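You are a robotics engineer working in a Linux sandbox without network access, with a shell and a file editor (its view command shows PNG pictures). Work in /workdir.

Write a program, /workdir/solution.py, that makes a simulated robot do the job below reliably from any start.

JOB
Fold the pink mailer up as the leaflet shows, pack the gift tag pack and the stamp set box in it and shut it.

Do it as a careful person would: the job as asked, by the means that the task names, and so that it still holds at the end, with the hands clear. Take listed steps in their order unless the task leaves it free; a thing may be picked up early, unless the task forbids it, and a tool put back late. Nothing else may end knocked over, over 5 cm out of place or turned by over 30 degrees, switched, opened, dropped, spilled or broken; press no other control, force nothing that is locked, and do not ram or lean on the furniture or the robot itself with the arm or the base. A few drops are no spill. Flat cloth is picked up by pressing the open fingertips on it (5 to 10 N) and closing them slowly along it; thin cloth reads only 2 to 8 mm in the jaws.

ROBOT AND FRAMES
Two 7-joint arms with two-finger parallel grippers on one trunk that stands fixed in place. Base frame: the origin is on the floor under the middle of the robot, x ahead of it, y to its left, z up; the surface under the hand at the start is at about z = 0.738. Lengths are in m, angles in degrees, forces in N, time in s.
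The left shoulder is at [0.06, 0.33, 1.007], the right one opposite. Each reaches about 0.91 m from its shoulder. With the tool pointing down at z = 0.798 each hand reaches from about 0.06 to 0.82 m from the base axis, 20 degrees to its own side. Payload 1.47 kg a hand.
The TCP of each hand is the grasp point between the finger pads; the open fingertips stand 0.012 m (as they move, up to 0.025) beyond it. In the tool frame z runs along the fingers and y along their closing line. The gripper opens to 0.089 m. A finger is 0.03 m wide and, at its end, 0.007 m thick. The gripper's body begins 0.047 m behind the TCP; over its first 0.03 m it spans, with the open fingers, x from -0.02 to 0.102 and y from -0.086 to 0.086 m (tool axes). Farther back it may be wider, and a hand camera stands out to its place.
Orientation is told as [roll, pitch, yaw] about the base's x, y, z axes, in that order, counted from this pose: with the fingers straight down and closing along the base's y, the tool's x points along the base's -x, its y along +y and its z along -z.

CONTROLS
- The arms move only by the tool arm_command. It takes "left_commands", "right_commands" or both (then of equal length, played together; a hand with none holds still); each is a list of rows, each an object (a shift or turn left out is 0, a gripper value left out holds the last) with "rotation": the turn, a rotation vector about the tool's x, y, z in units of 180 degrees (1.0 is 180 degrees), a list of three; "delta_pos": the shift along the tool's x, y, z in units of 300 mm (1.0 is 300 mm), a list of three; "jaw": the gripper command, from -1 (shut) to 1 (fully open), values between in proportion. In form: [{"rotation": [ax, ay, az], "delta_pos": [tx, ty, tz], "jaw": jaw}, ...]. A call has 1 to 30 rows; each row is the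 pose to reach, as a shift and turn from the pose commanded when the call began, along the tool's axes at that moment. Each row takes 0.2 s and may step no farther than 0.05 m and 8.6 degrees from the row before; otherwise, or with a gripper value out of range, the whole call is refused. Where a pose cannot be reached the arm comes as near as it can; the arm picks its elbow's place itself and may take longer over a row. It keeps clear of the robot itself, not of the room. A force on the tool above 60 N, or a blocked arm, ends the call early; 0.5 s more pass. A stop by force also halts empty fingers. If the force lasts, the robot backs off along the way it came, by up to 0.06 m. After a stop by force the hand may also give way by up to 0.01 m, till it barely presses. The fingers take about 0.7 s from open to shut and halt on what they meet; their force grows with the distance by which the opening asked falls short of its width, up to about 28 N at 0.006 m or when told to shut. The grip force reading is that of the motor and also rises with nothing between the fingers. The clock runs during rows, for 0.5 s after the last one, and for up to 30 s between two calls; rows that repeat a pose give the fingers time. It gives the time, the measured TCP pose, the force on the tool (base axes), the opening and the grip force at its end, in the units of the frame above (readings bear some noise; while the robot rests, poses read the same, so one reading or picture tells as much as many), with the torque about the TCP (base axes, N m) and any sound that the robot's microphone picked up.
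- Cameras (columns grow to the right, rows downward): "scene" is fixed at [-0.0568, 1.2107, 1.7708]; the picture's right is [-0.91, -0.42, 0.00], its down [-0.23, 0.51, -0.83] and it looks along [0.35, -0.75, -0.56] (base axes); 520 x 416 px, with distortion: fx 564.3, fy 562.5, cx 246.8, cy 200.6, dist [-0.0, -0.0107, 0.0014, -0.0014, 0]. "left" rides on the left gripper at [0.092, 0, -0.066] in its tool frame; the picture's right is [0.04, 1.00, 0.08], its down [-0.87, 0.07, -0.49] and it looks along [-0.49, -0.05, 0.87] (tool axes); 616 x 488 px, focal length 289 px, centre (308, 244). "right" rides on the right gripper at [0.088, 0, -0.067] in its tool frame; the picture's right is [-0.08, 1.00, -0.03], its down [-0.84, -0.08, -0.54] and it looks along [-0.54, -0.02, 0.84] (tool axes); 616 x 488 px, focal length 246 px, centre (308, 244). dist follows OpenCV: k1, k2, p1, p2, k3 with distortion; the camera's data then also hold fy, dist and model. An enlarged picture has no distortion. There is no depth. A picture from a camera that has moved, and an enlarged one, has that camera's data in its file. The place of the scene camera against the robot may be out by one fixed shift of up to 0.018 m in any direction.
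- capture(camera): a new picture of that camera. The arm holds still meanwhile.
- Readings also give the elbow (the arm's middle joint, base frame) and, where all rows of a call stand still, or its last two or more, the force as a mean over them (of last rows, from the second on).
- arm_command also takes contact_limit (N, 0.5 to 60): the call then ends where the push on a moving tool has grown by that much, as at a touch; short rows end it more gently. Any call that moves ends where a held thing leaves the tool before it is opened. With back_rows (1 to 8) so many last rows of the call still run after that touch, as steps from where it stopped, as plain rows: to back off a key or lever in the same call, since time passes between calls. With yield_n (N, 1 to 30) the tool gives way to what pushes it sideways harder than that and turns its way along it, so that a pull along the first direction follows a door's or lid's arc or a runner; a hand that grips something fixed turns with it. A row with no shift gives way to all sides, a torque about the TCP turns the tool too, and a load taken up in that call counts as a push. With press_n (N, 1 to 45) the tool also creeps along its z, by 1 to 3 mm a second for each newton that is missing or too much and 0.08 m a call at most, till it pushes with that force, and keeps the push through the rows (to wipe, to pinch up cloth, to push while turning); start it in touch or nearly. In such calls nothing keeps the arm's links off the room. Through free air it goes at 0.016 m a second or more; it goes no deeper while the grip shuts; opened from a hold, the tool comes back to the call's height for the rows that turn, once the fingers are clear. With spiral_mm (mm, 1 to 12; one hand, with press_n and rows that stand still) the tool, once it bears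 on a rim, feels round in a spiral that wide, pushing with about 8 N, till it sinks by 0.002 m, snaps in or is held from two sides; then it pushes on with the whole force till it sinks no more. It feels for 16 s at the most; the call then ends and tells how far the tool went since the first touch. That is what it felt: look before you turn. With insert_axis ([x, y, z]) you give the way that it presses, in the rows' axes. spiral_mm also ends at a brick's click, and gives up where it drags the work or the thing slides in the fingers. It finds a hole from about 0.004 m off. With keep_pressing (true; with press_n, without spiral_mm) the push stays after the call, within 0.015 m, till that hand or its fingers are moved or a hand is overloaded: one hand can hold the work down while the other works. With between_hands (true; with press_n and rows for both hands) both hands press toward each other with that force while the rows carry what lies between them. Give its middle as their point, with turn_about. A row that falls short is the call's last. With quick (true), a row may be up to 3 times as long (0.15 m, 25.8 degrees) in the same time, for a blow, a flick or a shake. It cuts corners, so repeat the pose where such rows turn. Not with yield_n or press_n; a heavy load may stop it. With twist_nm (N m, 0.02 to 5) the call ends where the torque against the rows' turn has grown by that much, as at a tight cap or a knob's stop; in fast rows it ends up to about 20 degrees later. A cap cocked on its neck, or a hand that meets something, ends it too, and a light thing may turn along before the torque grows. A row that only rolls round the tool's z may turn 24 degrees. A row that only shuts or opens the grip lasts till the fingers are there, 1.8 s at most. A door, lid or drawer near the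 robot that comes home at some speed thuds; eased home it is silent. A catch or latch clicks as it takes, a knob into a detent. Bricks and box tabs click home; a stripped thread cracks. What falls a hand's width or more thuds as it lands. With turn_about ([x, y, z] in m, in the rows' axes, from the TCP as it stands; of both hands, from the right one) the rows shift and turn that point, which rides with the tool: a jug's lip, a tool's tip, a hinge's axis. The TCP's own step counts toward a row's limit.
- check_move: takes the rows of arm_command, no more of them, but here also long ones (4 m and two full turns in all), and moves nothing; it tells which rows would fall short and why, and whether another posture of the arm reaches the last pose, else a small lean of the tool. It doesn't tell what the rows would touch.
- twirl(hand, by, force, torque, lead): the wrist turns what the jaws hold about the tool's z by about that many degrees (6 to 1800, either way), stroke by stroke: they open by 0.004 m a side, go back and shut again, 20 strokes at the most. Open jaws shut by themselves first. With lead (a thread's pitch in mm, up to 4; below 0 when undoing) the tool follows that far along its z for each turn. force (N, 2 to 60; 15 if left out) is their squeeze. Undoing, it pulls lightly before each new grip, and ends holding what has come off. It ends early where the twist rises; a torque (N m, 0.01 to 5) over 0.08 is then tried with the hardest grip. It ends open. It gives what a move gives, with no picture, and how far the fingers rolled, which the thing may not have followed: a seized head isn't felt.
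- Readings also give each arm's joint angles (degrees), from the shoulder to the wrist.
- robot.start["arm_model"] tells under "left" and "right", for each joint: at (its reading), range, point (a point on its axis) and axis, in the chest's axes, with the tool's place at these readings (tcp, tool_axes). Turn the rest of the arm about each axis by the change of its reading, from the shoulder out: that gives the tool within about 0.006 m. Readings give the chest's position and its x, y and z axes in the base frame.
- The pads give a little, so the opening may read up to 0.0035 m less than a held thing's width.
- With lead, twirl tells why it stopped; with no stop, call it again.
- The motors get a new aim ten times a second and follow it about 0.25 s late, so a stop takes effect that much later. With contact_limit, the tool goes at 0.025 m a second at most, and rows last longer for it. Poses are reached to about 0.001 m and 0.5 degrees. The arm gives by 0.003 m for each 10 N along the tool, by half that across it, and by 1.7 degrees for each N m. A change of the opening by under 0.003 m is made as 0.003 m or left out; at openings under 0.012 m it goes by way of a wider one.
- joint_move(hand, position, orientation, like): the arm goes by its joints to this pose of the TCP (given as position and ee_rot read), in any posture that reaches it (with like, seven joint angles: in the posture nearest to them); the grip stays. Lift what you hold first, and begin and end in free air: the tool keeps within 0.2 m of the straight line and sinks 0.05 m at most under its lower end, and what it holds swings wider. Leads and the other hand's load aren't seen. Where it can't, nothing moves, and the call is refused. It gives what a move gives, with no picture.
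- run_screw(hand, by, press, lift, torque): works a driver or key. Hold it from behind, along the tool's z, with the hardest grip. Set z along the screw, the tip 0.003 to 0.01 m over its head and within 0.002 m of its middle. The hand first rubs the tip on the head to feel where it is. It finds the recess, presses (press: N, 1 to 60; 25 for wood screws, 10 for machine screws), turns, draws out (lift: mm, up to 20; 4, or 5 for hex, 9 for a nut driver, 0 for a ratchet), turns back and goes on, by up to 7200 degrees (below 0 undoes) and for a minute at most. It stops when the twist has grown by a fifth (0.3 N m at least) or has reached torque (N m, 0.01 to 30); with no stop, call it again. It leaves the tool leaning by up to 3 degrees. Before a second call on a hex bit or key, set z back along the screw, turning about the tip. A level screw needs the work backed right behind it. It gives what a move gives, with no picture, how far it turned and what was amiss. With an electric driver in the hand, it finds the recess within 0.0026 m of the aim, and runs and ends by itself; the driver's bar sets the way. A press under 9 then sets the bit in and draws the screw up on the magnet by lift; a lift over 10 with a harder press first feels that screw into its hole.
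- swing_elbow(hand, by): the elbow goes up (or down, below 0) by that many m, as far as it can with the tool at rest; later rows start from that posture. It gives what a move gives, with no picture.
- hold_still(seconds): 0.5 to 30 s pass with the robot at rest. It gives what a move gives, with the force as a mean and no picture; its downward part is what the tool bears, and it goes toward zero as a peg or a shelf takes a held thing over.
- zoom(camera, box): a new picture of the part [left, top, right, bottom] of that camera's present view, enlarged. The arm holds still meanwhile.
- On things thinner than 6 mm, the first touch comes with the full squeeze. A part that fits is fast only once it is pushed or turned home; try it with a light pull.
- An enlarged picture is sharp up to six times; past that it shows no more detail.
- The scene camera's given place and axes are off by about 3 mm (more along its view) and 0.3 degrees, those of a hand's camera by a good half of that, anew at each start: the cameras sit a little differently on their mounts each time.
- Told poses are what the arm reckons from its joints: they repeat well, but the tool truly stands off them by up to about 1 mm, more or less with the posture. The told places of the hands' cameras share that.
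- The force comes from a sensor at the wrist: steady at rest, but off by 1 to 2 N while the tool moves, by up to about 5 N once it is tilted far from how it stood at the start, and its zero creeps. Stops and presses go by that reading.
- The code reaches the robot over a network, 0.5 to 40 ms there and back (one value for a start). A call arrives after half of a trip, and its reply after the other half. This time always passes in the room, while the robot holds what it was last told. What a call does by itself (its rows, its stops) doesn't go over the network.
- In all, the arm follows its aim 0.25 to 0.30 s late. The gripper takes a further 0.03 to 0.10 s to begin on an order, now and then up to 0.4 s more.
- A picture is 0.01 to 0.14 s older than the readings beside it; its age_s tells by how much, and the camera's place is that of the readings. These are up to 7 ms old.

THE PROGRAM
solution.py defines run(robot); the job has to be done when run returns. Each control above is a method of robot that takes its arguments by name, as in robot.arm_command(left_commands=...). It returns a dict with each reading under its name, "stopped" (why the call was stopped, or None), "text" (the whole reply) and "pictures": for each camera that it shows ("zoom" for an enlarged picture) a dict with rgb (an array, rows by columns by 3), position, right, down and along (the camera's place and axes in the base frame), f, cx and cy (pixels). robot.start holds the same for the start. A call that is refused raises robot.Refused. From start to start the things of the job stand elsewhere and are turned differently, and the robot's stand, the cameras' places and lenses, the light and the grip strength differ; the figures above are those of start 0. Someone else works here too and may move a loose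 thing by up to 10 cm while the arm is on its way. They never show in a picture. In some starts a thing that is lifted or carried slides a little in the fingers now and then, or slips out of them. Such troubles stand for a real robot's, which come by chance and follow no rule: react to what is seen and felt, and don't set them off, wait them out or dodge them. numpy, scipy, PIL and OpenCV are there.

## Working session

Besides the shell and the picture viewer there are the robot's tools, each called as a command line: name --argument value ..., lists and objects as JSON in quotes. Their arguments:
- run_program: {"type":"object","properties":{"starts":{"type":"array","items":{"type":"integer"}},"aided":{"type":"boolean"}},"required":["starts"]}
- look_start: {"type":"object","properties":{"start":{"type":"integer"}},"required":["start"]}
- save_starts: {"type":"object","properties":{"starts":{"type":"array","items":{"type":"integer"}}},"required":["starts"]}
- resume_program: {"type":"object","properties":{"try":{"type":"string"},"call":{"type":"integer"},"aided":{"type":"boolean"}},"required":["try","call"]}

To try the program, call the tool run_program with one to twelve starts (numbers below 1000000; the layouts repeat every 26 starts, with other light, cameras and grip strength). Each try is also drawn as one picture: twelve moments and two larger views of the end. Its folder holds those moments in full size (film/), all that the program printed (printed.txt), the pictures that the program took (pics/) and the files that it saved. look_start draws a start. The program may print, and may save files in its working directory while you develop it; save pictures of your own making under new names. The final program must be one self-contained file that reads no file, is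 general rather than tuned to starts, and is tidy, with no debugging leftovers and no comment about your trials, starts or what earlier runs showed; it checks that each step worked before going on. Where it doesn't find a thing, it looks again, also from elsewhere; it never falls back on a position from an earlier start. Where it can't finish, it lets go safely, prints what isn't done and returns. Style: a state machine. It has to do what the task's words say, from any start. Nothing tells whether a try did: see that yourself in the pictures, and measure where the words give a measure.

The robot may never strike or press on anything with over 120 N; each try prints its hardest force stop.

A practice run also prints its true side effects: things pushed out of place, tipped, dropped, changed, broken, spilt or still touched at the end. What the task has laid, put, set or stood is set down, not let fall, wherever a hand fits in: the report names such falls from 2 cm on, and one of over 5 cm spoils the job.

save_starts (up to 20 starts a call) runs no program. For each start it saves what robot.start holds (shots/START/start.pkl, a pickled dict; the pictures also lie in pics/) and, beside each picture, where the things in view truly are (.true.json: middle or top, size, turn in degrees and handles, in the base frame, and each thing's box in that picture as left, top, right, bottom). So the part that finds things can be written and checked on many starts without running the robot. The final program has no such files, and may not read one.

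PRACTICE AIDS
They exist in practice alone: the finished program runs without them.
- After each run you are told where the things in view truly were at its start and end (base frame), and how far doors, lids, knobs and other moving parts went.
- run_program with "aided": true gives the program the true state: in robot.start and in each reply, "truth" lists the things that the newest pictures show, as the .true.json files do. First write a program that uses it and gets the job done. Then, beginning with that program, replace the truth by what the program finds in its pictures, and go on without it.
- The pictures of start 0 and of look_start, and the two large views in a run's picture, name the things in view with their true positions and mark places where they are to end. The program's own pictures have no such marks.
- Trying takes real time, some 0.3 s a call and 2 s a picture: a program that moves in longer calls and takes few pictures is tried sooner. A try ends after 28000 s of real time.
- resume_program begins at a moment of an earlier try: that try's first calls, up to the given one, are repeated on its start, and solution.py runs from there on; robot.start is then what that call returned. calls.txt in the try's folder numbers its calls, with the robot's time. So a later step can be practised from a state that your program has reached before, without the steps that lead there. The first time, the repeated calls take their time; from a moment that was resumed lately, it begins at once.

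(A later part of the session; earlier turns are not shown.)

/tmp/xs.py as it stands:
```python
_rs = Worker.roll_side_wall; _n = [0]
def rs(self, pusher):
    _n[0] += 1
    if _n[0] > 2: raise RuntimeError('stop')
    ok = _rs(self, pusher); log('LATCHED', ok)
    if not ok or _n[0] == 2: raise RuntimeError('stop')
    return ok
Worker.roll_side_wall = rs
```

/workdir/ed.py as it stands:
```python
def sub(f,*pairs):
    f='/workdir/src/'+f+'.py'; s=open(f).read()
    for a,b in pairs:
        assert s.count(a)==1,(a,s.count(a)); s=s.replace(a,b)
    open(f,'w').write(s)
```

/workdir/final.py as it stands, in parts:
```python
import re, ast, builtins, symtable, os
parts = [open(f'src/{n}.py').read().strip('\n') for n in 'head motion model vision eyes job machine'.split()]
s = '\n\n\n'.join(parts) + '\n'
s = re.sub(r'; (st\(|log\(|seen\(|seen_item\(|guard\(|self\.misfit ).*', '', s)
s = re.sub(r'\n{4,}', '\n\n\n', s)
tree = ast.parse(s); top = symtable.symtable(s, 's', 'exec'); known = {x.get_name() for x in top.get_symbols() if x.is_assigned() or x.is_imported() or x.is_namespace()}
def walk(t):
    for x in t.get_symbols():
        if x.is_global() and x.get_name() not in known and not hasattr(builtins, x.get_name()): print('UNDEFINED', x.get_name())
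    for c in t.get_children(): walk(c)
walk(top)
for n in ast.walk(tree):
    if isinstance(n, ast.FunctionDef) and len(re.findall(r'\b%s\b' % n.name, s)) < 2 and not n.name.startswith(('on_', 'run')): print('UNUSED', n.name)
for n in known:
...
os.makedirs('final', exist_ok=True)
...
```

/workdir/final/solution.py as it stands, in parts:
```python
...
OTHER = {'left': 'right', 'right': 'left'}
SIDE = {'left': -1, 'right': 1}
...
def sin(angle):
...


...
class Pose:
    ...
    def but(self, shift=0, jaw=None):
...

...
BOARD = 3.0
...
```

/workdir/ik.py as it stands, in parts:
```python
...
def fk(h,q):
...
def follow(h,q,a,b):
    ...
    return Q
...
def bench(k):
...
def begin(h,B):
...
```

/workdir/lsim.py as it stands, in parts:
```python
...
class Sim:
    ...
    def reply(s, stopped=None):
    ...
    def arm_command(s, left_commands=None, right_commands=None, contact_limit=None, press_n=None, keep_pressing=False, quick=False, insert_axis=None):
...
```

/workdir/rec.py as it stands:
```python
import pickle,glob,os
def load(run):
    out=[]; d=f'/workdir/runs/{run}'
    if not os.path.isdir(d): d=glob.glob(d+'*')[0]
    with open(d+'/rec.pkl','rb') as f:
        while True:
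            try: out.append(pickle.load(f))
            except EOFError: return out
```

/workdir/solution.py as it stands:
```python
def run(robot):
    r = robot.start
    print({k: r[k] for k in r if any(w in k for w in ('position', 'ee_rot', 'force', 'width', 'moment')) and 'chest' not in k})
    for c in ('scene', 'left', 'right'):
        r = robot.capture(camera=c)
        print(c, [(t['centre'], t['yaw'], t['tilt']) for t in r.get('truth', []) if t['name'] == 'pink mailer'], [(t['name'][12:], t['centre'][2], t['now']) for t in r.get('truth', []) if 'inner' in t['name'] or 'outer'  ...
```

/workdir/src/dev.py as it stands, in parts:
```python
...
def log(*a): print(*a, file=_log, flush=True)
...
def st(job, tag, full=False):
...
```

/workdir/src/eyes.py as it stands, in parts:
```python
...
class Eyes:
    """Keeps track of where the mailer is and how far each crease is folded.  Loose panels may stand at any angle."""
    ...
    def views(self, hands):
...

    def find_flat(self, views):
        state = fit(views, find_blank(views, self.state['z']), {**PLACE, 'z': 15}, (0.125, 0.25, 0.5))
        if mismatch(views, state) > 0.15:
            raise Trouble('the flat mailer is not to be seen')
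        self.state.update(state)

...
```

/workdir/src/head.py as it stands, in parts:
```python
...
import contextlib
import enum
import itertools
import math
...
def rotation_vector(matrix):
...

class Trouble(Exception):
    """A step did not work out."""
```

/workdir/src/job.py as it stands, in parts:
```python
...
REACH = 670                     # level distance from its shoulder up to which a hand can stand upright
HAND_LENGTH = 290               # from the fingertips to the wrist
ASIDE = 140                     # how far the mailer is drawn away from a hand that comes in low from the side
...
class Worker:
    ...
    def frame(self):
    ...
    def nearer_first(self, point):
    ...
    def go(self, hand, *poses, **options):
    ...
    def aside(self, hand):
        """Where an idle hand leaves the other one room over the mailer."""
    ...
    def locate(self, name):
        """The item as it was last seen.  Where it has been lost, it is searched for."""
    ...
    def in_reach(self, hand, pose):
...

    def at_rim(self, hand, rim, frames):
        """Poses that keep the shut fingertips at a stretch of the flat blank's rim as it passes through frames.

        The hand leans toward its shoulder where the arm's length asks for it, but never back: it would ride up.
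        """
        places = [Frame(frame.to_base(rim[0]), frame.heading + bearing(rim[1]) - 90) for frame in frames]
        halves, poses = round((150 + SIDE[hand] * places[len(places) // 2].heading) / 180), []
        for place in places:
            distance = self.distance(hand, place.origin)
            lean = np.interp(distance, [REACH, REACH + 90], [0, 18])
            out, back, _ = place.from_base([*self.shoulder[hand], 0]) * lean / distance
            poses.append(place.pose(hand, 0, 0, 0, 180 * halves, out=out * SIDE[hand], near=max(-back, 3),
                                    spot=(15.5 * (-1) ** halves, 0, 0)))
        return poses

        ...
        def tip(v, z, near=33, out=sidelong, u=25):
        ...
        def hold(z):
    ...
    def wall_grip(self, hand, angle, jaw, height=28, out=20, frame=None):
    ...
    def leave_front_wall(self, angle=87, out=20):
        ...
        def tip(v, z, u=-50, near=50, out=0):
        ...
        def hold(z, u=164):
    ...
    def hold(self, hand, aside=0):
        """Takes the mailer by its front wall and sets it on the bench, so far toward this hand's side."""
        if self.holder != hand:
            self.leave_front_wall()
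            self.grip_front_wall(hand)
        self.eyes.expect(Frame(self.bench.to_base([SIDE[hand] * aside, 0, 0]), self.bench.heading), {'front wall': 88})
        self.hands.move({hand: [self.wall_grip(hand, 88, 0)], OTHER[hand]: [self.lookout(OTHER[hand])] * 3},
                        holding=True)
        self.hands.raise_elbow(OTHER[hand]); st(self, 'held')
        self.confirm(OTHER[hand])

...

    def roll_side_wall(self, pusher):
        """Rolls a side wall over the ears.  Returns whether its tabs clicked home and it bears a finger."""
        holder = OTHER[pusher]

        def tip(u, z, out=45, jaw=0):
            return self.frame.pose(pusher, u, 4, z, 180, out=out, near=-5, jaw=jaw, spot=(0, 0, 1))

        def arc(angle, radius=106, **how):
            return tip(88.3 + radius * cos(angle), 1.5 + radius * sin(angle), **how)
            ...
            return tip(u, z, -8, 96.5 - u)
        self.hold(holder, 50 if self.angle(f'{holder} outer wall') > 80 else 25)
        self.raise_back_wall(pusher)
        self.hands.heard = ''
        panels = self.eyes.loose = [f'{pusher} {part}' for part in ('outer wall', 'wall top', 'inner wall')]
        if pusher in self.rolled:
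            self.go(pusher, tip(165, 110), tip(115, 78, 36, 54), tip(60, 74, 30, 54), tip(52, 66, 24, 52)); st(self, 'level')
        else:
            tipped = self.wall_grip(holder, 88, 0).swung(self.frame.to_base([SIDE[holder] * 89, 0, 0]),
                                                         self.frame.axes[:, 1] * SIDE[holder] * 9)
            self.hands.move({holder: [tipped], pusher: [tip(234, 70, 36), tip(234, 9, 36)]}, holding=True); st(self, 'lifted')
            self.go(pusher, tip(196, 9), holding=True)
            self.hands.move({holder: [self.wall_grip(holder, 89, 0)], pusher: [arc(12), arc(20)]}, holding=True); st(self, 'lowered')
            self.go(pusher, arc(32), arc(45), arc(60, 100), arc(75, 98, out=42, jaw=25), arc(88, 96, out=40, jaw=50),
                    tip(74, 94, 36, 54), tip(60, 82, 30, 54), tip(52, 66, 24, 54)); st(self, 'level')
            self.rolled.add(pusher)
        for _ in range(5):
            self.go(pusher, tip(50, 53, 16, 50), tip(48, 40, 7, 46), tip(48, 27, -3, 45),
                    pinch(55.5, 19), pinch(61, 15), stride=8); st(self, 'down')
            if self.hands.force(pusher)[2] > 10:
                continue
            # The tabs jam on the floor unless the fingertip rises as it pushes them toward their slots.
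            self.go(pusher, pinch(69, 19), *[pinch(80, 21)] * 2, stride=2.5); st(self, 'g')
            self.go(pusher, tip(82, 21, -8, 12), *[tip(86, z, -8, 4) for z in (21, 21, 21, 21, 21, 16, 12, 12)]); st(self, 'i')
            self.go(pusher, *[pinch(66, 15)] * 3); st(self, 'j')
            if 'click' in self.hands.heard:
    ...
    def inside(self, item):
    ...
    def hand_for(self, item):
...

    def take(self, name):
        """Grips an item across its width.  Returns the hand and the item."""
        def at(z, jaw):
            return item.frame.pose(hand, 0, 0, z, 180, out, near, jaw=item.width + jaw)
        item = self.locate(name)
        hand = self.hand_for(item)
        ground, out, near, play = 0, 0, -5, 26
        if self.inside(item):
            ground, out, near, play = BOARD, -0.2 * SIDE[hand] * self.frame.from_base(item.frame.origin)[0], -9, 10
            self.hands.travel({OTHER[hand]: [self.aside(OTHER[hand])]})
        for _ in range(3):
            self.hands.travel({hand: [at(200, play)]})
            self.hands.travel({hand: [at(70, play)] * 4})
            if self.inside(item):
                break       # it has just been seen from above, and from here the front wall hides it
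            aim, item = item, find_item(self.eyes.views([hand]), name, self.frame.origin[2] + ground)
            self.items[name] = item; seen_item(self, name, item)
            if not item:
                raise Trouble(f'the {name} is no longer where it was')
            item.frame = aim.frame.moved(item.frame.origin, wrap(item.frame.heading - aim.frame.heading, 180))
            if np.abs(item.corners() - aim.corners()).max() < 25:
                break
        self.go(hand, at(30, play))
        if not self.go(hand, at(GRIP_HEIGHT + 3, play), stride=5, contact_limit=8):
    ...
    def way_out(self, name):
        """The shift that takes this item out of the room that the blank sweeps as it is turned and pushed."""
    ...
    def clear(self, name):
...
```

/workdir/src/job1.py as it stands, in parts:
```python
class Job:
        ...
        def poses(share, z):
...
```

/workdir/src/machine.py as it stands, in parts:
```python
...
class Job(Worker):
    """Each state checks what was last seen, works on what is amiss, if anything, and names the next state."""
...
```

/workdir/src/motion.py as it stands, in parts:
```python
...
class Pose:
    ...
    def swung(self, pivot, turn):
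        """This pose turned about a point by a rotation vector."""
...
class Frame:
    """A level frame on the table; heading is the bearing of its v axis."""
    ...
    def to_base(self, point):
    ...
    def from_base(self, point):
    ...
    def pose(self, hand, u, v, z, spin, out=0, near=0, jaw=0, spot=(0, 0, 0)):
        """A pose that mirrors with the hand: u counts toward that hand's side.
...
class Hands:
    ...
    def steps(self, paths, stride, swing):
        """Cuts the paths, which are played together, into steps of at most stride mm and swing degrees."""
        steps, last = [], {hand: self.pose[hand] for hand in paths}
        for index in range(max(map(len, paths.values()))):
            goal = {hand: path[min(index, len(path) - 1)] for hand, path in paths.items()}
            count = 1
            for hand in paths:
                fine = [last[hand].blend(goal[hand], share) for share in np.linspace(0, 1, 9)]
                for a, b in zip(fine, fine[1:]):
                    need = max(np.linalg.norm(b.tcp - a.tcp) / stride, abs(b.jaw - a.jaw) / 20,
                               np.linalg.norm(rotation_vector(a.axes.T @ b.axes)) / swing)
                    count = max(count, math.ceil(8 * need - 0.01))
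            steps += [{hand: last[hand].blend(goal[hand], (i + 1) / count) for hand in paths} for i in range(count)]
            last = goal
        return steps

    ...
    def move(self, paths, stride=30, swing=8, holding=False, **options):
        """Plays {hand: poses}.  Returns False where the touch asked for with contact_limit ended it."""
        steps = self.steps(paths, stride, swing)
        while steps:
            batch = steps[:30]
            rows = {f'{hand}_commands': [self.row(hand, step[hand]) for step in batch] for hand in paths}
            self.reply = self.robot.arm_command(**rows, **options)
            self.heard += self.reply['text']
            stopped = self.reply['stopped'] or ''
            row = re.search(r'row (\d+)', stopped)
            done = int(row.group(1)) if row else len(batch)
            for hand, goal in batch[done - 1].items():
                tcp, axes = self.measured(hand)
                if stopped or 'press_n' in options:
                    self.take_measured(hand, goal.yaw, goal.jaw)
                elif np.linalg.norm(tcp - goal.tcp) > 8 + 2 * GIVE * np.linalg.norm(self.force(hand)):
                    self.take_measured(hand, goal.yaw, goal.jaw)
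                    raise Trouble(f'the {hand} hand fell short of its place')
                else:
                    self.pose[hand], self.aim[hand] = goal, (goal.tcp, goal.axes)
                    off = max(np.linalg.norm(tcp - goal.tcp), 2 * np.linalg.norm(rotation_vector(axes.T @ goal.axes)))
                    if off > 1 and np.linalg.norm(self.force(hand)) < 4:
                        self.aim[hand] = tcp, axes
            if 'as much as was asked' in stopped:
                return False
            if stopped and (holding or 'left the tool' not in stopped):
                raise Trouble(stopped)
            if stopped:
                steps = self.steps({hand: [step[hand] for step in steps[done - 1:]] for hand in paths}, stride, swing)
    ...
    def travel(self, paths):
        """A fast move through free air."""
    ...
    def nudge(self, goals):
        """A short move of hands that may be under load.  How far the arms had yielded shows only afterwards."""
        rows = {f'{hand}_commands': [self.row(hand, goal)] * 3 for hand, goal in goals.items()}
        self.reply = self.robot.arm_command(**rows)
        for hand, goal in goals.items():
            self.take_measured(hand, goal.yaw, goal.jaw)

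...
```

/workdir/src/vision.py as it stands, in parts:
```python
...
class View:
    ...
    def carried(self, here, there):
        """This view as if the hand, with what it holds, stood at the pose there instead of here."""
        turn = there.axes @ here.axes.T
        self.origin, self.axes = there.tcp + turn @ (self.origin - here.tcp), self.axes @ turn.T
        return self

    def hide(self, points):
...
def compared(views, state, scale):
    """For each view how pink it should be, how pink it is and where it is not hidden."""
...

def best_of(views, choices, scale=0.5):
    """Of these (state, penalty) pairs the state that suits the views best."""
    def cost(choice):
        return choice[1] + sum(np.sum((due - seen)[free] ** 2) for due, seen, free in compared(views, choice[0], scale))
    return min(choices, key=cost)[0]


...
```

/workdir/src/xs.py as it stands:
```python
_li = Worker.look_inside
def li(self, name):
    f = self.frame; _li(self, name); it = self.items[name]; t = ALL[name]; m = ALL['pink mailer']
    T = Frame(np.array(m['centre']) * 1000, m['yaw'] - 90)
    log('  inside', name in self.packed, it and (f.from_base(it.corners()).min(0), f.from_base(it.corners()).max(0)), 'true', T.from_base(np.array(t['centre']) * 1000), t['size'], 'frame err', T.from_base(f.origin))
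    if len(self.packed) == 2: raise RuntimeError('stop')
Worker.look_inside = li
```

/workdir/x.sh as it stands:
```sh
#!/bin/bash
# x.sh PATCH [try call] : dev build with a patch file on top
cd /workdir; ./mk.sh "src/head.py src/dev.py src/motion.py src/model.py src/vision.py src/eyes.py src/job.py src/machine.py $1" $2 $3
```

```bash
cd /workdir; cat > /tmp/mo.py <<'EOF'
import glob,re,sys,numpy as np
sys.path.insert(0,'/workdir')
from rec import load
for d in sorted(glob.glob('/workdir/runs/0[5-8]*/log.txt'))[-26:]:
    run=d.split('/')[-2]; t=open(d).read()
    if 'RESUMED' in t: continue
    ks=re.findall(r'#(\d+) \d+s lifted(.*)',t)
    if not ks: continue
    L=load(run); out=[]
    for k,rest in ks[:2]:
        r=L[int(k)][1]; p=L[int(k)-1][1]; h='left' if 0.001<r['left_grip_width']<0.006 else 'right'
        out.append('%s M%s dM%.2f g%.0f %s'%(h[0],r[h+'_moment'][:2],np.linalg.norm(np.subtract(r[h+'_moment'],p[h+'_moment'])),r[h+'_finger_force'],re.findall(r' t\d+',rest)))
    print(run,' | '.join(out))
EOF
python3 /tmp/mo.py
```

```text
054_start31 l M[0.05, 0.01] dM0.06 g25 [' t9'] | r M[-0.02, 0.01] dM0.16 g25 [' t9']
054_start35 r M[-0.22, 0.03] dM0.13 g25 [' t9'] | l M[0.03, -0.01] dM0.03 g25 [' t9']
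064_start18 l M[0.12, 0.04] dM0.16 g25 [' t9']
066_start18 l M[0.13, 0.02] dM0.15 g25 [' t9'] | r M[-0.13, -0.12] dM0.09 g25 [' t9']
070_start7 r M[-0.08, 0.06] dM0.10 g25 [' t9'] | l M[0.19, 0.06] dM0.11 g25 [' t9']
074_start21 l M[0.11, 0.0] dM0.17 g17 [' t9']
075_start21 l M[0.13, 0.0] dM0.01 g17 [' t9'] | r M[-0.09, 0.04] dM0.07 g16 [' t9']
080_start78 l M[0.07, -0.08] dM0.06 g25 [' t9'] | r M[-0.1, -0.03] dM0.03 g25 [' t9']
080_start82 l M[0.05, -0.12] dM0.17 g26 [' t9'] | r M[-0.28, 0.12] dM0.14 g25 [' t9']
083_start93 r M[-0.08, 0.17] dM0.11 g25 [' t9'] | l M[0.31, 0.06] dM0.14 g25 [' t9']
083_start95 r M[-0.15, 0.02] dM0.05 g25 [' t9'] | l M[0.14, -0.04] dM0.09 g25 [' t10']
```

```bash
cd /workdir && cut -c1-200 ik.py | head -40; grep -n -A32 "    def take" src/job.py | grep -E "st\(|log\(|seen" | cut -c1-220; grep -n -A10 "def clear" src/job.py | cut -c1-200; sed -n 355,389p src/job.py | grep -n -E "heard|latched" | cut -c1-250
```

```text
from vt import *
S=pickle.load(open('shots/0/start.pkl','rb'))
def fk(h,q):
    M=S['arm_model'][h]; d=q-np.array(M['at']); R=np.eye(3); t=np.array([0,0,1007.]); P=[];A=[]
    for i in range(7):
        p=np.array(M['point'][i])*1000; a=np.array(M['axis'][i]); P.append(R@p+t); A.append(R@a)
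        Ri=rotation(a*d[i]); t=R@(p-Ri@p)+t; R=R@Ri
    tcp=R@(np.array(M['tcp'])*1000)+t; P=np.array(P); A=np.array(A)
    J=np.r_[np.cross(A,tcp-P).T*np.pi/180,A.T]
    return tcp,R@np.array(M['tool_axes']).T,P,A,J
def solve(h,q,pose,up=False):
    for _ in range(300 if up else 8):
        tcp,R,P,A,J=fk(h,q); e=np.r_[pose.tcp-tcp,rotation_vector(pose.axes@R.T)]
        dq=np.linalg.pinv(J)@e; dq/=max(1,abs(dq).max()/15)
        if up:
            n=np.linalg.svd(J)[2][-1]; g=np.cross(A[:3],P[3]-P[:3])[:,2]@n[:3]; dq+=n*np.clip(g*.3,-3,3)
            if abs(g)<.5 and abs(e).max()<.1: break
        elif abs(e).max()<.05: break
        q=q+dq
    return q
def follow(h,q,a,b):
    n=int(max(np.linalg.norm(a.tcp-b.tcp)/15,abs(a.yaw-b.yaw)/5,np.linalg.norm(a.lean-b.lean)/5))+1; Q=[]
    for i in range(n): q=solve(h,q,a.blend(b,(i+1)/n)); Q.append(q)
    return Q
EDGES={0:(330,-55,-10),1:(323,-50,-12.5),2:(329,-97,-10.5),3:(301,31,15),4:(310,-100,-9),5:(300,-200,-2),6:(269,158,15.5),7:(300,16,0),8:(390,150,8),9:(290,40,3),10:(429,113,9),11:(310,-160,-7),12:(33
def bench(k):
    x,y,hd=EDGES[k]; E=Frame([x,y,740],hd); d=np.clip(500+E.from_base([0,0,0])[1],110,190); return E,Frame(E.to_base([0,d,0]),hd)
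def begin(h,B):
    q=np.array(S[h+'_joint angles'],float); tcp,R,*_=fk(h,q); p0=Pose.of_axes(tcp+R[:,2]*24,R,0,0)
    v=Frame([0,0,740],0).pose(h,200,500,360,180,near=17); q=solve(h,follow(h,q,p0,v)[-1],v,True)
    L=B.pose(h,150,15,200,270,out=20); return follow(h,q,v,L)[-1],L
if __name__=='__main__':
  for k in (1,3,5,6,8,10):
    E,B=bench(k)
    for h in HANDS:
        q0,L=begin(h,B); F=Frame(B.to_base([-SIDE[h]*140,0,0]),B.heading)
        def on_tuck(angle,u=44,jaw=0): return F.pose(h,u,-58,178+u*.36,90,out=70,jaw=jaw).swung(F.to_base([0,-58,166.5]),F.axes[:,0]*-angle)
        def w(u,v,jaw=0): return F.pose(h,u,v-56,118,90,out=72,jaw=jaw,spot=(0,0,-1))
        def ear(u,v,z=24): return B.pose(h,u,v,z,180,out=np.interp(u,[110,160],[55,42]))
        for name,path in dict(tuck=[on_tuck(0,130,70)]+[on_tuck(a) for a in range(0,123,12)],wing=[w(165,0),w(150,-40),w(112,-40),w(77,34,60),w(45,11,13)],ear=[ear(160,0,60),ear(160,-112),ear(110,-112
412-                break       # it has just been seen from above, and from here the front wall hides it
414-            self.items[name] = item; seen_item(self, name, item)
423-        self.go(hand, *[at(GRIP_HEIGHT, -4)] * 3); st(self, 'gripped %.0f' % self.hands.reply[hand + '_finger_force'])
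444:    def clear(self, name):
445-        hand, item = self.take(name)
446-        held = self.hands.pose[hand]
447-        shift = self.way_out(name) + self.edge.axes[:, 0] * SIDE[hand] * 6
448-        self.go(hand, held.but(Z * 6), held.but(Z * 6 + shift), holding=True)
449-        self.set_down(hand, held.but(shift))
450-        self.items[name] = find_item(self.eyes.views([hand]), name, self.frame.origin[2])
451-        self.watch()
452-
453-    def look_inside(self, name):
454-        """Notes the item as packed where it lies in one half of the mailer, clear of the wings and the tuck flap."""
2:        self.hands.heard = ''
24:            if 'click' in self.hands.heard:
28:        latched = 'click' in self.hands.heard and self.frame.from_base(self.hands.pose[pusher].point)[2] > 56
31:        self.eyes.expect(angles=zip(panels, (90, 90, 90) if latched else (50, 52, 62)))
33:        self.eyes.loose = [] if latched else panels[:1]
34:        return latched
```

```bash
cd /workdir && cat > /tmp/re.py <<'EOF'
import sys; sys.path.insert(0,'/workdir')
from ik import *
E,B=bench(8); h='right'; q0,L=begin(h,B)
for z in (200,130,70,8):
    out=[]
    for near in (-5,0,10,20):
        last=L; q=q0
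        for d in range(560,900,5):
            p=Frame([60+d*cos(10),-330+d*sin(10),745],10).pose(h,0,0,z,180,0,near,jaw=75); q=follow(h,q,last,p)[-1]; last=p
            if np.linalg.norm(fk(h,q)[0]-p.tcp)>2: break
        out.append(d-5)
    print(z,out)
EOF
python3 /tmp/re.py
```

```text
Traceback (most recent call last):
  File "/tmp/re.py", line 2, in <module>
    from ik import *
  File "/workdir/ik.py", line 1, in <module>
    from vt import *
  File "/workdir/vt.py", line 1, in <module>
    import sys,time,pickle,json,glob,numpy as np,cv2,math
  File "/tmp/re.py", line 3, in <module>
    E,B=bench(8); h='right'; q0,L=begin(h,B)
NameError: name 'bench' is not defined
```

```bash
cd /workdir && mv /tmp/re.py /tmp/reach1.py; rm -rf /tmp/__pycache__; python3 /tmp/reach1.py
```

```text
200 [665, 690, 740, 790]
130 [685, 710, 760, 805]
70 [695, 720, 765, 810]
8 [700, 725, 770, 810]
```

```bash
cd /workdir && cp -r src /tmp/src_082 && sed -n 361,368p src/job.py && grep -n -A8 "def expect" src/eyes.py && python3 - <<'EOF'
from ed import sub
sub('motion',
("""        while steps:
            batch = steps[:30]""","""        while steps:
            if any(angle_between(self.aim[hand][1], steps[0][hand].axes) > max(swing, 8.5) for hand in paths):
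                steps.insert(0, {hand: self.pose[hand] for hand in paths})
            batch = steps[:30]"""),
("np.linalg.norm(rotation_vector(a.axes.T @ b.axes))","angle_between(a.axes, b.axes)"),
("np.linalg.norm(rotation_vector(axes.T @ goal.axes))","angle_between(axes, goal.axes)"),
("""        self.reply = self.robot.arm_command(**rows)
""","""        self.reply = self.robot.arm_command(**rows)
        self.heard += self.reply['text']
"""))
sub('head',("""class Trouble(""","""def angle_between(axes, other):
    return np.linalg.norm(rotation_vector(axes.T @ other))


class Trouble("""))
sub('eyes',("""    def find_flat(self""",'''    def raised(self, views, angles):
        """Whether the views show these panels at about these angles rather than flat."""
        flat, up = {**self.state, **dict.fromkeys(angles, 0)}, {**self.state, **angles}
        return best_of(views, [(flat, 0), (up, 0)]) is up

    def find_flat(self'''))
sub('job',
("""HAND_LENGTH = 290 ""","""EASY_REACH = 655                # and up to which it can take an item in the way that the mailer needs
HAND_LENGTH = 290 """),
('''    def at_rim(self, hand, rim, frames):''','''    def lean_for_reach(self, hand, place):
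        """The lean toward its shoulder, as out and near in this frame, that a hand needs to reach its origin."""
        distance = self.distance(hand, place.origin)
        lean = np.interp(distance, [REACH, REACH + 90], [0, 18])
        across, along, _ = place.from_base([*self.shoulder[hand], 0]) * lean / distance
        return across * SIDE[hand], -along

    def at_rim(self, hand, rim, frames):'''),
("""        The hand leans toward its shoulder where the arm's length asks for it, but never back: it would ride up.""",
 """        The hand never leans back from its push: it would ride up."""),
("""            distance = self.distance(hand, place.origin)
            lean = np.interp(distance, [REACH, REACH + 90], [0, 18])
            out, back, _ = place.from_base([*self.shoulder[hand], 0]) * lean / distance
            poses.append(place.pose(hand, 0, 0, 0, 180 * halves, out=out * SIDE[hand], near=max(-back, 3),
                                    spot=(15.5 * (-1) ** halves, 0, 0)))""",
"""            out, near = self.lean_for_reach(hand, place)
            poses.append(place.pose(hand, 0, 0, 0, 180 * halves, out, max(near, 3), spot=(15.5 * (-1) ** halves, 0, 0)))"""),
("""        if self.holder != hand:
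            self.leave_front_wall()
""","""        if self.holder != hand:
            if hand != self.nearer_first(self.frame.origin)[0] and not self.in_reach(hand, self.wall_grip(hand, 88, 0)):
                self.hold(OTHER[hand])
            self.leave_front_wall()
"""),
("""        self.hands.heard = ''
""",""),
("""            tipped = self.wall_grip(holder""","""            self.hands.heard = ''
            tipped = self.wall_grip(holder"""),
("""; st(self, 'lowered')
""","""; st(self, 'lowered')
            if not self.eyes.raised(self.eyes.views([pusher]), dict(zip(panels, (22, 8, 8)))):
                raise Trouble('the finger did not get under the side wall')
"""),
("""        for _ in range(5):
            self.go(pusher, tip(50, 53""","""        clicks = self.hands.heard.count('click')
        for _ in range(5):
            self.go(pusher, tip(50, 53"""),
("""            if 'click' in self.hands.heard:
""","""            if self.hands.heard.count('click') > clicks:
"""),
('''    def take(self, name):
        """Grips an item across its width.  Returns the hand and the item."""
        def at(z, jaw):
            return item.frame.pose(hand, 0, 0, z, 180, out, near, jaw=item.width + jaw)
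        item = self.locate(name)
        hand = self.hand_for(item)
        ground, out, near, play = 0, 0, -5, 26
        if self.inside(item):
            ground, out, near, play = BOARD, -0.2 * SIDE[hand] * self.frame.from_base(item.frame.origin)[0], -9, 10
            self.hands.travel({OTHER[hand]: [self.aside(OTHER[hand])]})
        for _ in range(3):
            self.hands.travel({hand: [at(200, play)]})
''','''    def too_far(self, item):
        return max(self.distance(self.hand_for(item), item.frame.origin) - EASY_REACH, 0)

    def over_item(self, hand, item, z, jaw):
        """A pose that leans clear of the mailer's walls, or as far as the arm's length asks for."""
        out, near = 0, -5
        if self.inside(item):
            out, near = -0.25 * SIDE[hand] * self.frame.from_base(item.frame.origin)[0], -9
        elif self.too_far(item):
            out, near = self.lean_for_reach(hand, item.frame)
            out, z = np.clip(out, -10, 10), min(z, 130)
        dip = (jaw / 2 + 6) * abs(sin(out)) + 15.5 * abs(sin(near))
        return item.frame.pose(hand, 0, 0, z + max(dip - 5.5, 0), 180, out, near, jaw)

    def take(self, name):
        """Grips an item across its width.  Returns the hand and the item."""
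        def at(z, play):
            return self.over_item(hand, item, z, item.width + play)
        item = self.locate(name)
        hand, play = self.hand_for(item), 10 if self.inside(item) else 26
        if self.inside(item):
            self.hands.travel({OTHER[hand]: [self.aside(OTHER[hand])]})
        for _ in range(3):
            self.hands.travel({hand: [at(200, play)]})
'''),
("self.frame.origin[2] + ground)","self.frame.origin[2])"),
("""    def clear(self, name):
        hand, item = self.take(name)
        held = self.hands.pose[hand]
        shift = self.way_out(name) + self.edge.axes[:, 0] * SIDE[hand] * 6
        self.go(hand, held.but(Z * 6), held.but(Z * 6 + shift), holding=True)
""","""    def clear(self, name):
        hand, _ = self.take(name)
        self.put_aside(hand, name, self.way_out(name) + self.edge.axes[:, 0] * SIDE[hand] * 6)

    def put_aside(self, hand, name, shift):
        held = self.hands.pose[hand]
        self.go(hand, held.but(Z * 6), held.but(Z * 6 + shift), holding=True)
"""),
("""        hand, item = self.take(name)
        held = self.hands.pose[hand]
        way = -1""","""        hand, item = self.take(name)
        if self.too_far(item) and not self.inside(item):
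            return self.put_aside(hand, name, -self.edge.axes[:, 1] * (self.too_far(item) + 20))
        held = self.hands.pose[hand]
        way = -1"""))
EOF
python3 final.py; grep -n "heard" runs/083_start9*/log.txt | cut -c1-160 | head
```

```text
            tipped = self.wall_grip(holder, 88, 0).swung(self.frame.to_base([SIDE[holder] * 89, 0, 0]),
                                                         self.frame.axes[:, 1] * SIDE[holder] * 9)
            self.hands.move({holder: [tipped], pusher: [tip(234, 70, 36), tip(234, 9, 36)]}, holding=True); st(self, 'lifted')
            self.go(pusher, tip(196, 9), holding=True)
            self.hands.move({holder: [self.wall_grip(holder, 89, 0)], pusher: [arc(12), arc(20)]}, holding=True); st(self, 'lowered')
            self.go(pusher, arc(32), arc(45), arc(60, 100), arc(75, 98, out=42, jaw=25), arc(88, 96, out=40, jaw=50),
                    tip(74, 94, 36, 54), tip(60, 82, 30, 54), tip(52, 66, 24, 54)); st(self, 'level')
            self.rolled.add(pusher)
82:    def expect(self, frame=None, angles=()):
83-        if frame:
84-            self.state.update(x=frame.origin[0], y=frame.origin[1], heading=wrap(frame.heading))
85-        self.state.update(angles)
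86-
87-    def find_flat(self, views):
88-        state = fit(views, find_blank(views, self.state['z']), {**PLACE, 'z': 15}, (0.125, 0.25, 0.5))
89-        if mismatch(views, state) > 0.15:
90-            raise Trouble('the flat mailer is not to be seen')
UNDEFINED z
UNDEFINED jaw
UNDEFINED near
1447 lines; over 120: 0 max 120
runs/083_start93/log.txt:54:#137 207s i L:F(-4 -7 20)e(1 1 10) L:w13.7 R:F(-2 2 0)e(0 1 1) M(519 56 732) 11 t0 heard: click, click
runs/083_start93/log.txt:73:#168 256s i L:F(2 1 4)e(-0 1 1) R:F(4 -7 16)e(-1 2 9) R:w13.7 M(505 132 733) 12 t0 heard: click, click
runs/083_start95/log.txt:45:#159 239s i L:F(-5 -5 18)e(2 2 9) L:w13.6 R:F(2 3 -2)e(0 1 1) M(514 25 746) 13 t0 liw=100 lwt=80 heard: click, click
runs/083_start95/log.txt:59:#187 278s i L:F(-1 4 -1)e(-1 1 0) R:F(2 -4 12)e(-1 2 9) R:w13.2 M(492 96 746) 15 t0 riw=101 rwt=80 heard: click, click
```

```bash
cd /workdir && cat > src/xc.py <<'EOF'
_ra = Eyes.raised
def ra(self, views, angles):
    c = [sum(np.sum((d - s)[f] ** 2) for d, s, f in compared(views, st_, .5)) for st_ in ({**self.state, **dict.fromkeys(angles, 0)}, {**self.state, **angles})]
    log('  RAISED? flat %.0f up %.0f' % tuple(c)); return _ra(self, views, angles)
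Eyes.raised = ra
EOF
cat src/xc.py > /tmp/xs.py; cat >> /tmp/xs.py <<'EOF'
def stop(self): raise RuntimeError('stop')
Job.on_pack = stop
EOF
./x.sh /tmp/xs.py 083_start95 154
```

```text
(no output)
```

resume_program --try "082_start95" --call 154 --aided true

```text
start 95: the program ran to its end; ended at 632 s after 197 calls; force stops 0; side effects: swap box front is still touched; picture: runs/085_start95/film.png
truly, at the start (base frame, m): pink mailer middle [0.59, 0.117, 0.746], turned -159.0 degrees; gift tag pack middle [0.55, 0.389, 0.753], turned 60.0 degrees; pink mailer inside top [0.591, 0.113, 0.747], turned -159.0 degrees; stamp set box middle [0.598, -0.204, 0.753], turned -79.0 degrees; pink mailer front wall middle [0.56, 0.195, 0.746], turned to 0.0 degrees (shut 90.0, open 0.0); water mister middle [0.414, 0.534, 0.857], turned -112.0 degrees; pink mailer right front ear middle [0.459, 0.156, 0.746], turned to -0.0 degrees (shut 90.0, open 0.0); pink mailer right inner wall middle [0.416, 0.05, 0.746], turned to 0.0 degrees (shut 90.0, open 0.0); pink mailer right wall top middle [0.447, 0.062, 0.746], turned to 0.0 degrees (shut 90.0, open 0.0); pink mailer right back ear middle [0.518, 0.0, 0.746], turned to 0.0 degrees (shut 90.0, open 0.0); pink mailer left front ear middle [0.662, 0.233, 0.746], turned to -0.0 degrees (shut 90.0, open 0.0); pink mailer right outer wall middle [0.479, 0.074, 0.746], turned to -0.0 degrees (shut 90.0, open 0.0); pink mailer right lid wing middle [0.557, -0.076, 0.746], turned to 0.0 degrees (shut 90.0, open 0.0); pink mailer left outer wall middle [0.701, 0.159, 0.746], turned to -0.0 degrees (shut 90.0, open 0.0); plastic cup middle [0.58, 0.575, 0.794], turned 42.0 degrees; pink mailer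 left wall top middle [0.733, 0.171, 0.746], turned to 0.0 degrees (shut 90.0, open 0.0)
truly, at the end (base frame, m): pink mailer middle [0.51, 0.026, 0.746], turned 104.0 degrees; stamp set box middle [0.605, -0.218, 0.753], turned -78.0 degrees; pink mailer front wall middle [0.563, 0.039, 0.776], turned to 87.9 degrees (shut 90.0, open 0.0); pink mailer left front ear middle [0.562, -0.051, 0.776], turned to 84.3 degrees (shut 90.0, open 0.0); pink mailer left back ear middle [0.5, -0.069, 0.777], turned to 79.1 degrees (shut 90.0, open 0.0); pink mailer left outer wall middle [0.539, -0.09, 0.746], turned to 0.8 degrees (shut 90.0, open 0.0); pink mailer back wall middle [0.455, 0.012, 0.776], turned to 85.6 degrees (shut 90.0, open 0.0); pink mailer left wall top middle [0.547, -0.123, 0.747], turned to 0.1 degrees (shut 90.0, open 0.0); pink mailer right front ear middle [0.519, 0.117, 0.776], turned to 86.0 degrees (shut 90.0, open 0.0); pink mailer lid middle [0.45, 0.011, 0.859], turned to 1.0 degrees (shut 90.0, open 0.0); pink mailer left lid wing middle [0.474, -0.086, 0.859], turned to 0.1 degrees (shut 90.0, open 0.0); pink mailer right inner wall middle [0.486, 0.122, 0.812], turned to 72.8 degrees (shut 90.0, open 0.0); pink mailer right lid wing middle [0.426, 0.107, 0.859], turned to 1.4 degrees (shut 90.0, open 0.0); pink mailer right back ear middle [0.457, 0.103, 0.777], turned to 83.0 degrees (shut 90.0, open 0.0); pink mailer left inner wall middle [0.555, -0.155, 0.747], turned to 0.2 degrees (shut 90.0, open 0.0); pink mailer right outer wall middle [0.484, 0.13, 0.77], turned to 51.4 degrees (shut 90.0, open 0.0)
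truly, parts that move: pink mailer front wall turns from 90 (shut) to 0 (open) degrees: 0 at the start, 0 to 90.2 on the way, 87.9 at the end; pink mailer right front ear turns from 90 (shut) to 0 (open) degrees: -0 at the start, -0 to 90.1 on the way, 86 at the end; pink mailer right inner wall turns from 90 (shut) to 0 (open) degrees: 0 at the start, 0 to 136.1 on the way, 72.8 at the end; pink mailer right wall top turns from 90 (shut) to 0 (open) degrees: 0 at the start, 0 to 59.8 on the way, 33.4 at the end; pink mailer right back ear turns from 90 (shut) to 0 (open) degrees: 0 at the start, 0 to 93.2 on the way, 83 at the end; pink mailer left front ear turns from 90 (shut) to 0 (open) degrees: -0 at the start, -0 to 84.5 on the way, 84.3 at the end; pink mailer right outer wall turns from 90 (shut) to 0 (open) degrees: -0 at the start, -8.8 to 90.5 on the way, 51.4 at the end; pink mailer right lid wing turns from 90 (shut) to 0 (open) degrees: 0 at the start, 0 to 1.5 on the way, 1.4 at the end
```

```bash
cd /workdir && sed -n '/RESUMED/,$p' runs/085_start95/log.txt | grep -E "RAISED|TROUBLE|lifted|lowered|see|pressed|EXC|click" | cut -c1-170
```

```text
#154 228s lowered L:F(-1 -1 -0)e(-0 -1 -1) M(513 26 746) 13 t0 fw=89 liw=8 low=23 lwt=8 row=1
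  RAISED? flat 3687 up 1529
#180 290s pressed 66 L:F(2 -3 16)e(0 -0 0) R:F(0 1 -1)e(0 1 3) M(514 27 746) 13 t0 lbe=91 lfe=86 liw=84 low=55 lwt=34
  #184 see low=52/51
  #186 see ERR(3 0 -1) -1
#213 356s pressed 68 L:F(2 -4 17)e(0 0 0) R:F(0 2 -0)e(0 0 3) M(512 26 746) 14 t0 bw=84 lbe=92 lfe=86 liw=86 low=45 lwt=35
  #217 see ERR(4 0 -2) -1 low=42/42
  #219 see ERR(3 0 -1) -1
#246 424s pressed 67 L:F(3 -4 18)e(0 0 0) R:F(-1 1 -0)e(-2 0 3) M(510 28 746) 14 t0 lbe=92 lfe=86 liw=87 low=45 lwt=35
  #252 see low=42/41?
#281 493s pressed 66 L:F(2 -3 16)e(0 0 0) R:F(0 1 -1)e(-3 -0 3) M(509 28 746) 14 t0 lbe=92 lfe=86 liw=85 low=55 lwt=34
  #285 see ERR(3 0 -1) -1 low=52/52
#313 557s pressed 65 L:F(2 -5 18)e(0 0 0) R:F(-1 0 5)e(-1 0 3) M(510 26 746) 14 t0 lbe=92 lfe=86 liw=86 low=55 lwt=34
  #319 see low=52/52
#347 627s pressed 65 L:F(2 -3 16)e(0 0 0) R:F(-1 1 4)e(-0 -0 2) M(510 26 746) 14 t0 lbe=93 lfe=86 liw=84 low=55 lwt=35
  #351 see low=52/51
EXC RuntimeError('guard SIDE_WALLS') ['run:1542', 'run:1492', 'guard:104']
```

```bash
cd /workdir; sed -n '/RESUMED/,$p' runs/085_start95/log.txt | sed -n '4,8p;19,32p' | cut -c1-190; python3 sheet.py 085_start95 155,184,186 3 0.7
```

```text
#156 236s level L:F(-0 -2 2)e(4 2 3) R:F(1 1 5)e(3 2 5) M(516 24 747) 13 t1 bw=84 lbe=89 lfe=89 liw=81 low=88 lwt=14
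#157 238s down L:F(2 -1 8)e(1 1 4) R:F(0 1 5)e(2 2 5) M(515 26 747) 13 t1 liw=136 low=90 lwt=17
#158 241s g L:F(3 -0 -1)e(-1 -0 -1) R:F(-3 0 3)e(-1 1 4) M(513 29 746) 13 t0 liw=124 lwt=50
#159 244s i L:F(-3 -6 15)e(1 2 8) L:w14.4 R:F(-0 3 4)e(2 2 3) M(515 26 746) 13 t0 liw=121 lwt=59
#160 246s j L:F(1 1 1)e(-1 0 -0) R:F(-0 0 5)e(2 1 4) M(515 26 746) 13 t0 lwt=45
#172 274s i L:F(-6 -7 24)e(-0 1 10) L:w14.0 R:F(2 2 -1)e(1 1 3) M(514 26 746) 13 t0 liw=120 lwt=60
#173 276s j L:F(0 1 -0)e(-1 0 -2) R:F(0 -1 0)e(0 1 4) M(513 27 746) 13 t0 liw=116 lwt=47
#174 279s down L:F(0 1 1)e(-0 -0 1) R:F(-0 -0 0)e(0 1 4) M(513 27 746) 13 t0 liw=111 lwt=45
#175 281s g L:F(-0 1 -2)e(0 0 -1) R:F(0 -1 2)e(-0 1 4) M(513 28 747) 13 t1 liw=125 lwt=51
#176 284s i L:F(-4 -3 16)e(1 1 9) L:w14.0 R:F(2 2 -2)e(1 2 4) M(514 26 746) 13 t0 liw=120 lwt=59
#177 286s j R:F(0 0 1)e(0 1 4) M(514 26 747) 13 t1 liw=116 lwt=46
#180 290s pressed 66 L:F(2 -3 16)e(0 -0 0) R:F(0 1 -1)e(0 1 3) M(514 27 746) 13 t0 lbe=91 lfe=86 liw=84 low=55 lwt=34
  #184 see low=52/51
#185 296s held R:F(1 -1 3)e(1 1 3) M(512 25 746) 14 t0 lbe=82 liw=73 low=51
  #186 see ERR(3 0 -1) -1
#188 302s lid pushed R:F(0 -0 3)e(1 1 3) M(512 25 746) 14 t0 bw=87 lbe=84 llw=2
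#189 306s level R:F(0 -0 3)e(1 1 3) M(512 24 746) 14 t0 bw=85 lbe=88 lfe=88 low=78
#190 308s down L:F(0 1 1)e(1 -1 0) R:F(2 -1 4)e(1 1 3) M(511 24 746) 14 t0 lbe=90 lfe=90 liw=111 low=90 lwt=45
#191 310s g L:F(1 1 -2)e(0 -0 -1) R:F(1 -0 3)e(0 1 4) M(511 26 747) 14 t1 liw=124 lwt=50
```

View /workdir/pics/m.png

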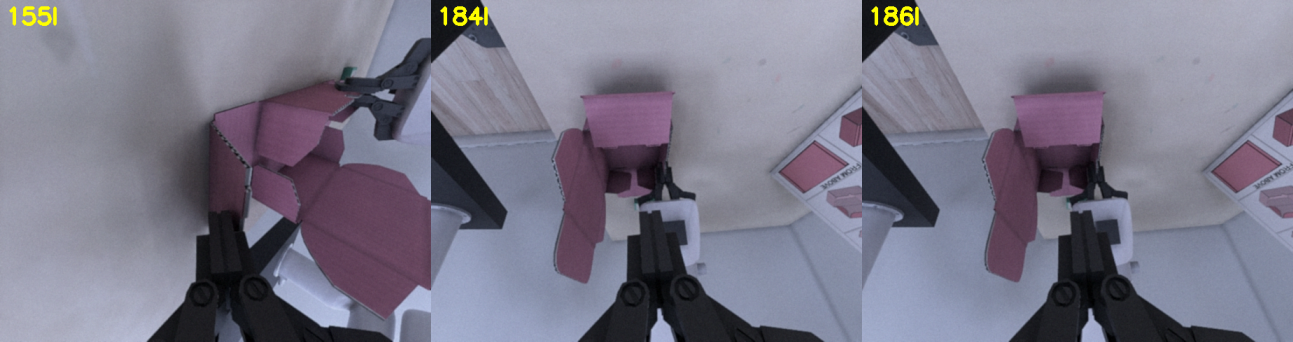

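```bash
cd /workdir && python3 - <<'EOF'
from ed import sub
import re
sub('eyes',('''    def raised(self, views, angles):
        """Whether the views show these panels at about these angles rather than flat."""
        flat, up = {**self.state, **dict.fromkeys(angles, 0)}, {**self.state, **angles}
        return best_of(views, [(flat, 0), (up, 0)]) is up
''','''    def tilt(self, hand, tipped):
        """By how much this hand sees the mailer tilted, where tipped(angle) is the pose that should tilt it so."""
        view, = self.views([hand])
        return min(range(13), key=lambda angle: discord([view.carried(tipped(angle), tipped(0))], self.state, 0.25))
'''))
sub('head',("import enum\n","import copy\nimport enum\n"))
sub('vision',("""        turn = there.axes @ here.axes.T
        self.origin, self.axes = there.tcp + turn @ (self.origin - here.tcp), self.axes @ turn.T
        return self
""","""        view, turn = copy.copy(self), there.axes @ here.axes.T
        view.origin, view.axes = there.tcp + turn @ (self.origin - here.tcp), self.axes @ turn.T
        return view
"""),
('''def best_of(views, choices, scale=0.5):
    """Of these (state, penalty) pairs the state that suits the views best."""
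    def cost(choice):
        return choice[1] + sum(np.sum((due - seen)[free] ** 2) for due, seen, free in compared(views, choice[0], scale))
    return min(choices, key=cost)[0]
''','''def discord(views, state, scale):
    return sum(np.sum((due - seen)[free] ** 2) for due, seen, free in compared(views, state, scale))


def best_of(views, choices, scale=0.5):
    """Of these (state, penalty) pairs the state that suits the views best."""
    return min(choices, key=lambda choice: discord(views, choice[0], scale) + choice[1])[0]
'''))
s=open('src/job.py').read()
a=s.index("            tipped = self.wall_grip(holder"); b=s.index("            self.hands.move({holder: [self.wall_grip(holder, 89, 0)]")
s=s[:a]+"            self.reach_under(pusher, tip(234, 70, 36), tip(230, 9, 36), tip(196, 9))\n"+s[b:]
open('src/job.py','w').write(s)
sub('job',("""            if not self.eyes.raised(self.eyes.views([pusher]), dict(zip(panels, (22, 8, 8)))):
                raise Trouble('the finger did not get under the side wall')
""",""),
('''    def roll_side_wall(self''','''    def reach_under(self, pusher, above, beside, under):
        """Tips the held mailer up and brings a finger under its side wall, as long as that is seen to stay up."""
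        def tipped(angle):
            return self.wall_grip(self.holder, 88, 0).swung(self.frame.to_base([SIDE[self.holder] * 89, 0, 0]),
                                                            self.frame.axes[:, 1] * SIDE[self.holder] * angle)
        for path in ([above, beside], [under]):
            self.hands.move({self.holder: [tipped(9)], pusher: path}, holding=True); st(self, 'lifted')
            tilt = self.eyes.tilt(pusher, tipped); log('  TILT', tilt)
            if tilt < 7:
                self.hands.move({self.holder: [tipped(9), tipped(9 - tilt)], pusher: [beside, above]})
                raise Trouble('the mailer has turned in the fingers')

    def roll_side_wall(self'''))
EOF
python3 final.py | tail -1
cat > src/xc.py <<'EOF'
def tl(self, hand, tipped):
    view, = self.views([hand]); c = np.array([discord([view.carried(tipped(a), tipped(0))], self.state, .25) for a in range(13)])
    log('  COST', c.astype(int)); return int(c.argmin())
Eyes.tilt = tl
EOF
cat src/xc.py > /tmp/xs.py; cat >> /tmp/xs.py <<'EOF'
def stop(self): raise RuntimeError('stop')
Job.on_pack = stop
EOF
./x.sh /tmp/xs.py 083_start95 152
```

```text
1457 lines; over 120: 0 max 120
```

resume_program --try "082_start95" --call 152 --aided true

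```text
start 95: the program ran to its end; ended at 338 s after 77 calls; force stops 0; side effects: swap box front is still touched; picture: runs/086_start95/film.png
truly, at the start (base frame, m): pink mailer middle [0.59, 0.117, 0.746], turned -159.0 degrees; gift tag pack middle [0.55, 0.389, 0.753], turned 60.0 degrees; pink mailer inside top [0.591, 0.113, 0.747], turned -159.0 degrees; stamp set box middle [0.598, -0.204, 0.753], turned -79.0 degrees; pink mailer front wall middle [0.56, 0.195, 0.746], turned to 0.0 degrees (shut 90.0, open 0.0); water mister middle [0.414, 0.534, 0.857], turned -112.0 degrees; pink mailer right front ear middle [0.459, 0.156, 0.746], turned to -0.0 degrees (shut 90.0, open 0.0); pink mailer right inner wall middle [0.416, 0.05, 0.746], turned to 0.0 degrees (shut 90.0, open 0.0); pink mailer right wall top middle [0.447, 0.062, 0.746], turned to 0.0 degrees (shut 90.0, open 0.0); pink mailer right back ear middle [0.518, 0.0, 0.746], turned to 0.0 degrees (shut 90.0, open 0.0); pink mailer left front ear middle [0.662, 0.233, 0.746], turned to -0.0 degrees (shut 90.0, open 0.0); pink mailer right outer wall middle [0.479, 0.074, 0.746], turned to -0.0 degrees (shut 90.0, open 0.0); pink mailer right lid wing middle [0.557, -0.076, 0.746], turned to 0.0 degrees (shut 90.0, open 0.0); pink mailer left outer wall middle [0.701, 0.159, 0.746], turned to -0.0 degrees (shut 90.0, open 0.0); plastic cup middle [0.58, 0.575, 0.794], turned 42.0 degrees; pink mailer left wall top middle [0.733, 0.171, 0.746], turned to 0.0 degrees (shut 90.0, open 0.0)
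truly, at the end (base frame, m): pink mailer middle [0.491, 0.098, 0.746], turned 104.0 degrees; gift tag pack middle [0.55, 0.389, 0.753], turned 60.0 degrees; pink mailer inside top [0.487, 0.097, 0.748], turned 104.0 degrees; stamp set box middle [0.601, -0.21, 0.753], turned -80.0 degrees; pink mailer front wall middle [0.544, 0.111, 0.776], turned to 88.9 degrees (shut 90.0, open 0.0); pink mailer right front ear middle [0.5, 0.188, 0.775], turned to 89.5 degrees (shut 90.0, open 0.0); pink mailer right inner wall middle [0.471, 0.177, 0.777], turned to 89.4 degrees (shut 90.0, open 0.0); pink mailer right wall top middle [0.471, 0.18, 0.807], turned to 90.0 degrees (shut 90.0, open 0.0); pink mailer right outer wall middle [0.47, 0.183, 0.777], turned to 89.5 degrees (shut 90.0, open 0.0); pink mailer right back ear middle [0.441, 0.173, 0.776], turned to 89.5 degrees (shut 90.0, open 0.0); pink mailer back wall middle [0.439, 0.084, 0.777], turned to 89.3 degrees (shut 90.0, open 0.0); pink mailer left front ear middle [0.542, 0.023, 0.775], turned to 89.5 degrees (shut 90.0, open 0.0); pink mailer lid middle [0.439, 0.084, 0.86], turned to 1.2 degrees (shut 90.0, open 0.0); pink mailer left wall top middle [0.512, 0.015, 0.808], turned to 83.6 degrees (shut 90.0, open 0.0); pink mailer right lid wing middle [0.415, 0.181, 0.86], turned to 1.3 degrees (shut 90.0, open 0.0); pink mailer left outer wall middle [0.513, 0.012, 0.777], turned to 89.6 degrees (shut 90.0, open 0.0)
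truly, parts that move: pink mailer front wall turns from 90 (shut) to 0 (open) degrees: 0 at the start, 0 to 89.8 on the way, 88.9 at the end; pink mailer right front ear turns from 90 (shut) to 0 (open) degrees: -0 at the start, -0 to 90 on the way, 89.5 at the end; pink mailer right inner wall turns from 90 (shut) to 0 (open) degrees: 0 at the start, 0 to 107.5 on the way, 89.4 at the end; pink mailer right wall top turns from 90 (shut) to 0 (open) degrees: 0 at the start, 0 to 95.8 on the way, 90 at the end; pink mailer right back ear turns from 90 (shut) to 0 (open) degrees: 0 at the start, 0 to 90.1 on the way, 89.5 at the end; pink mailer left front ear turns from 90 (shut) to 0 (open) degrees: -0 at the start, -0 to 90 on the way, 89.5 at the end; pink mailer right outer wall turns from 90 (shut) to 0 (open) degrees: -0 at the start, -0 to 90.4 on the way, 89.5 at the end; pink mailer right lid wing turns from 90 (shut) to 0 (open) degrees: 0 at the start, 0 to 1.3 on the way, 1.3 at the end
While rolling the side walls: the mailer has turned in the fingers
```

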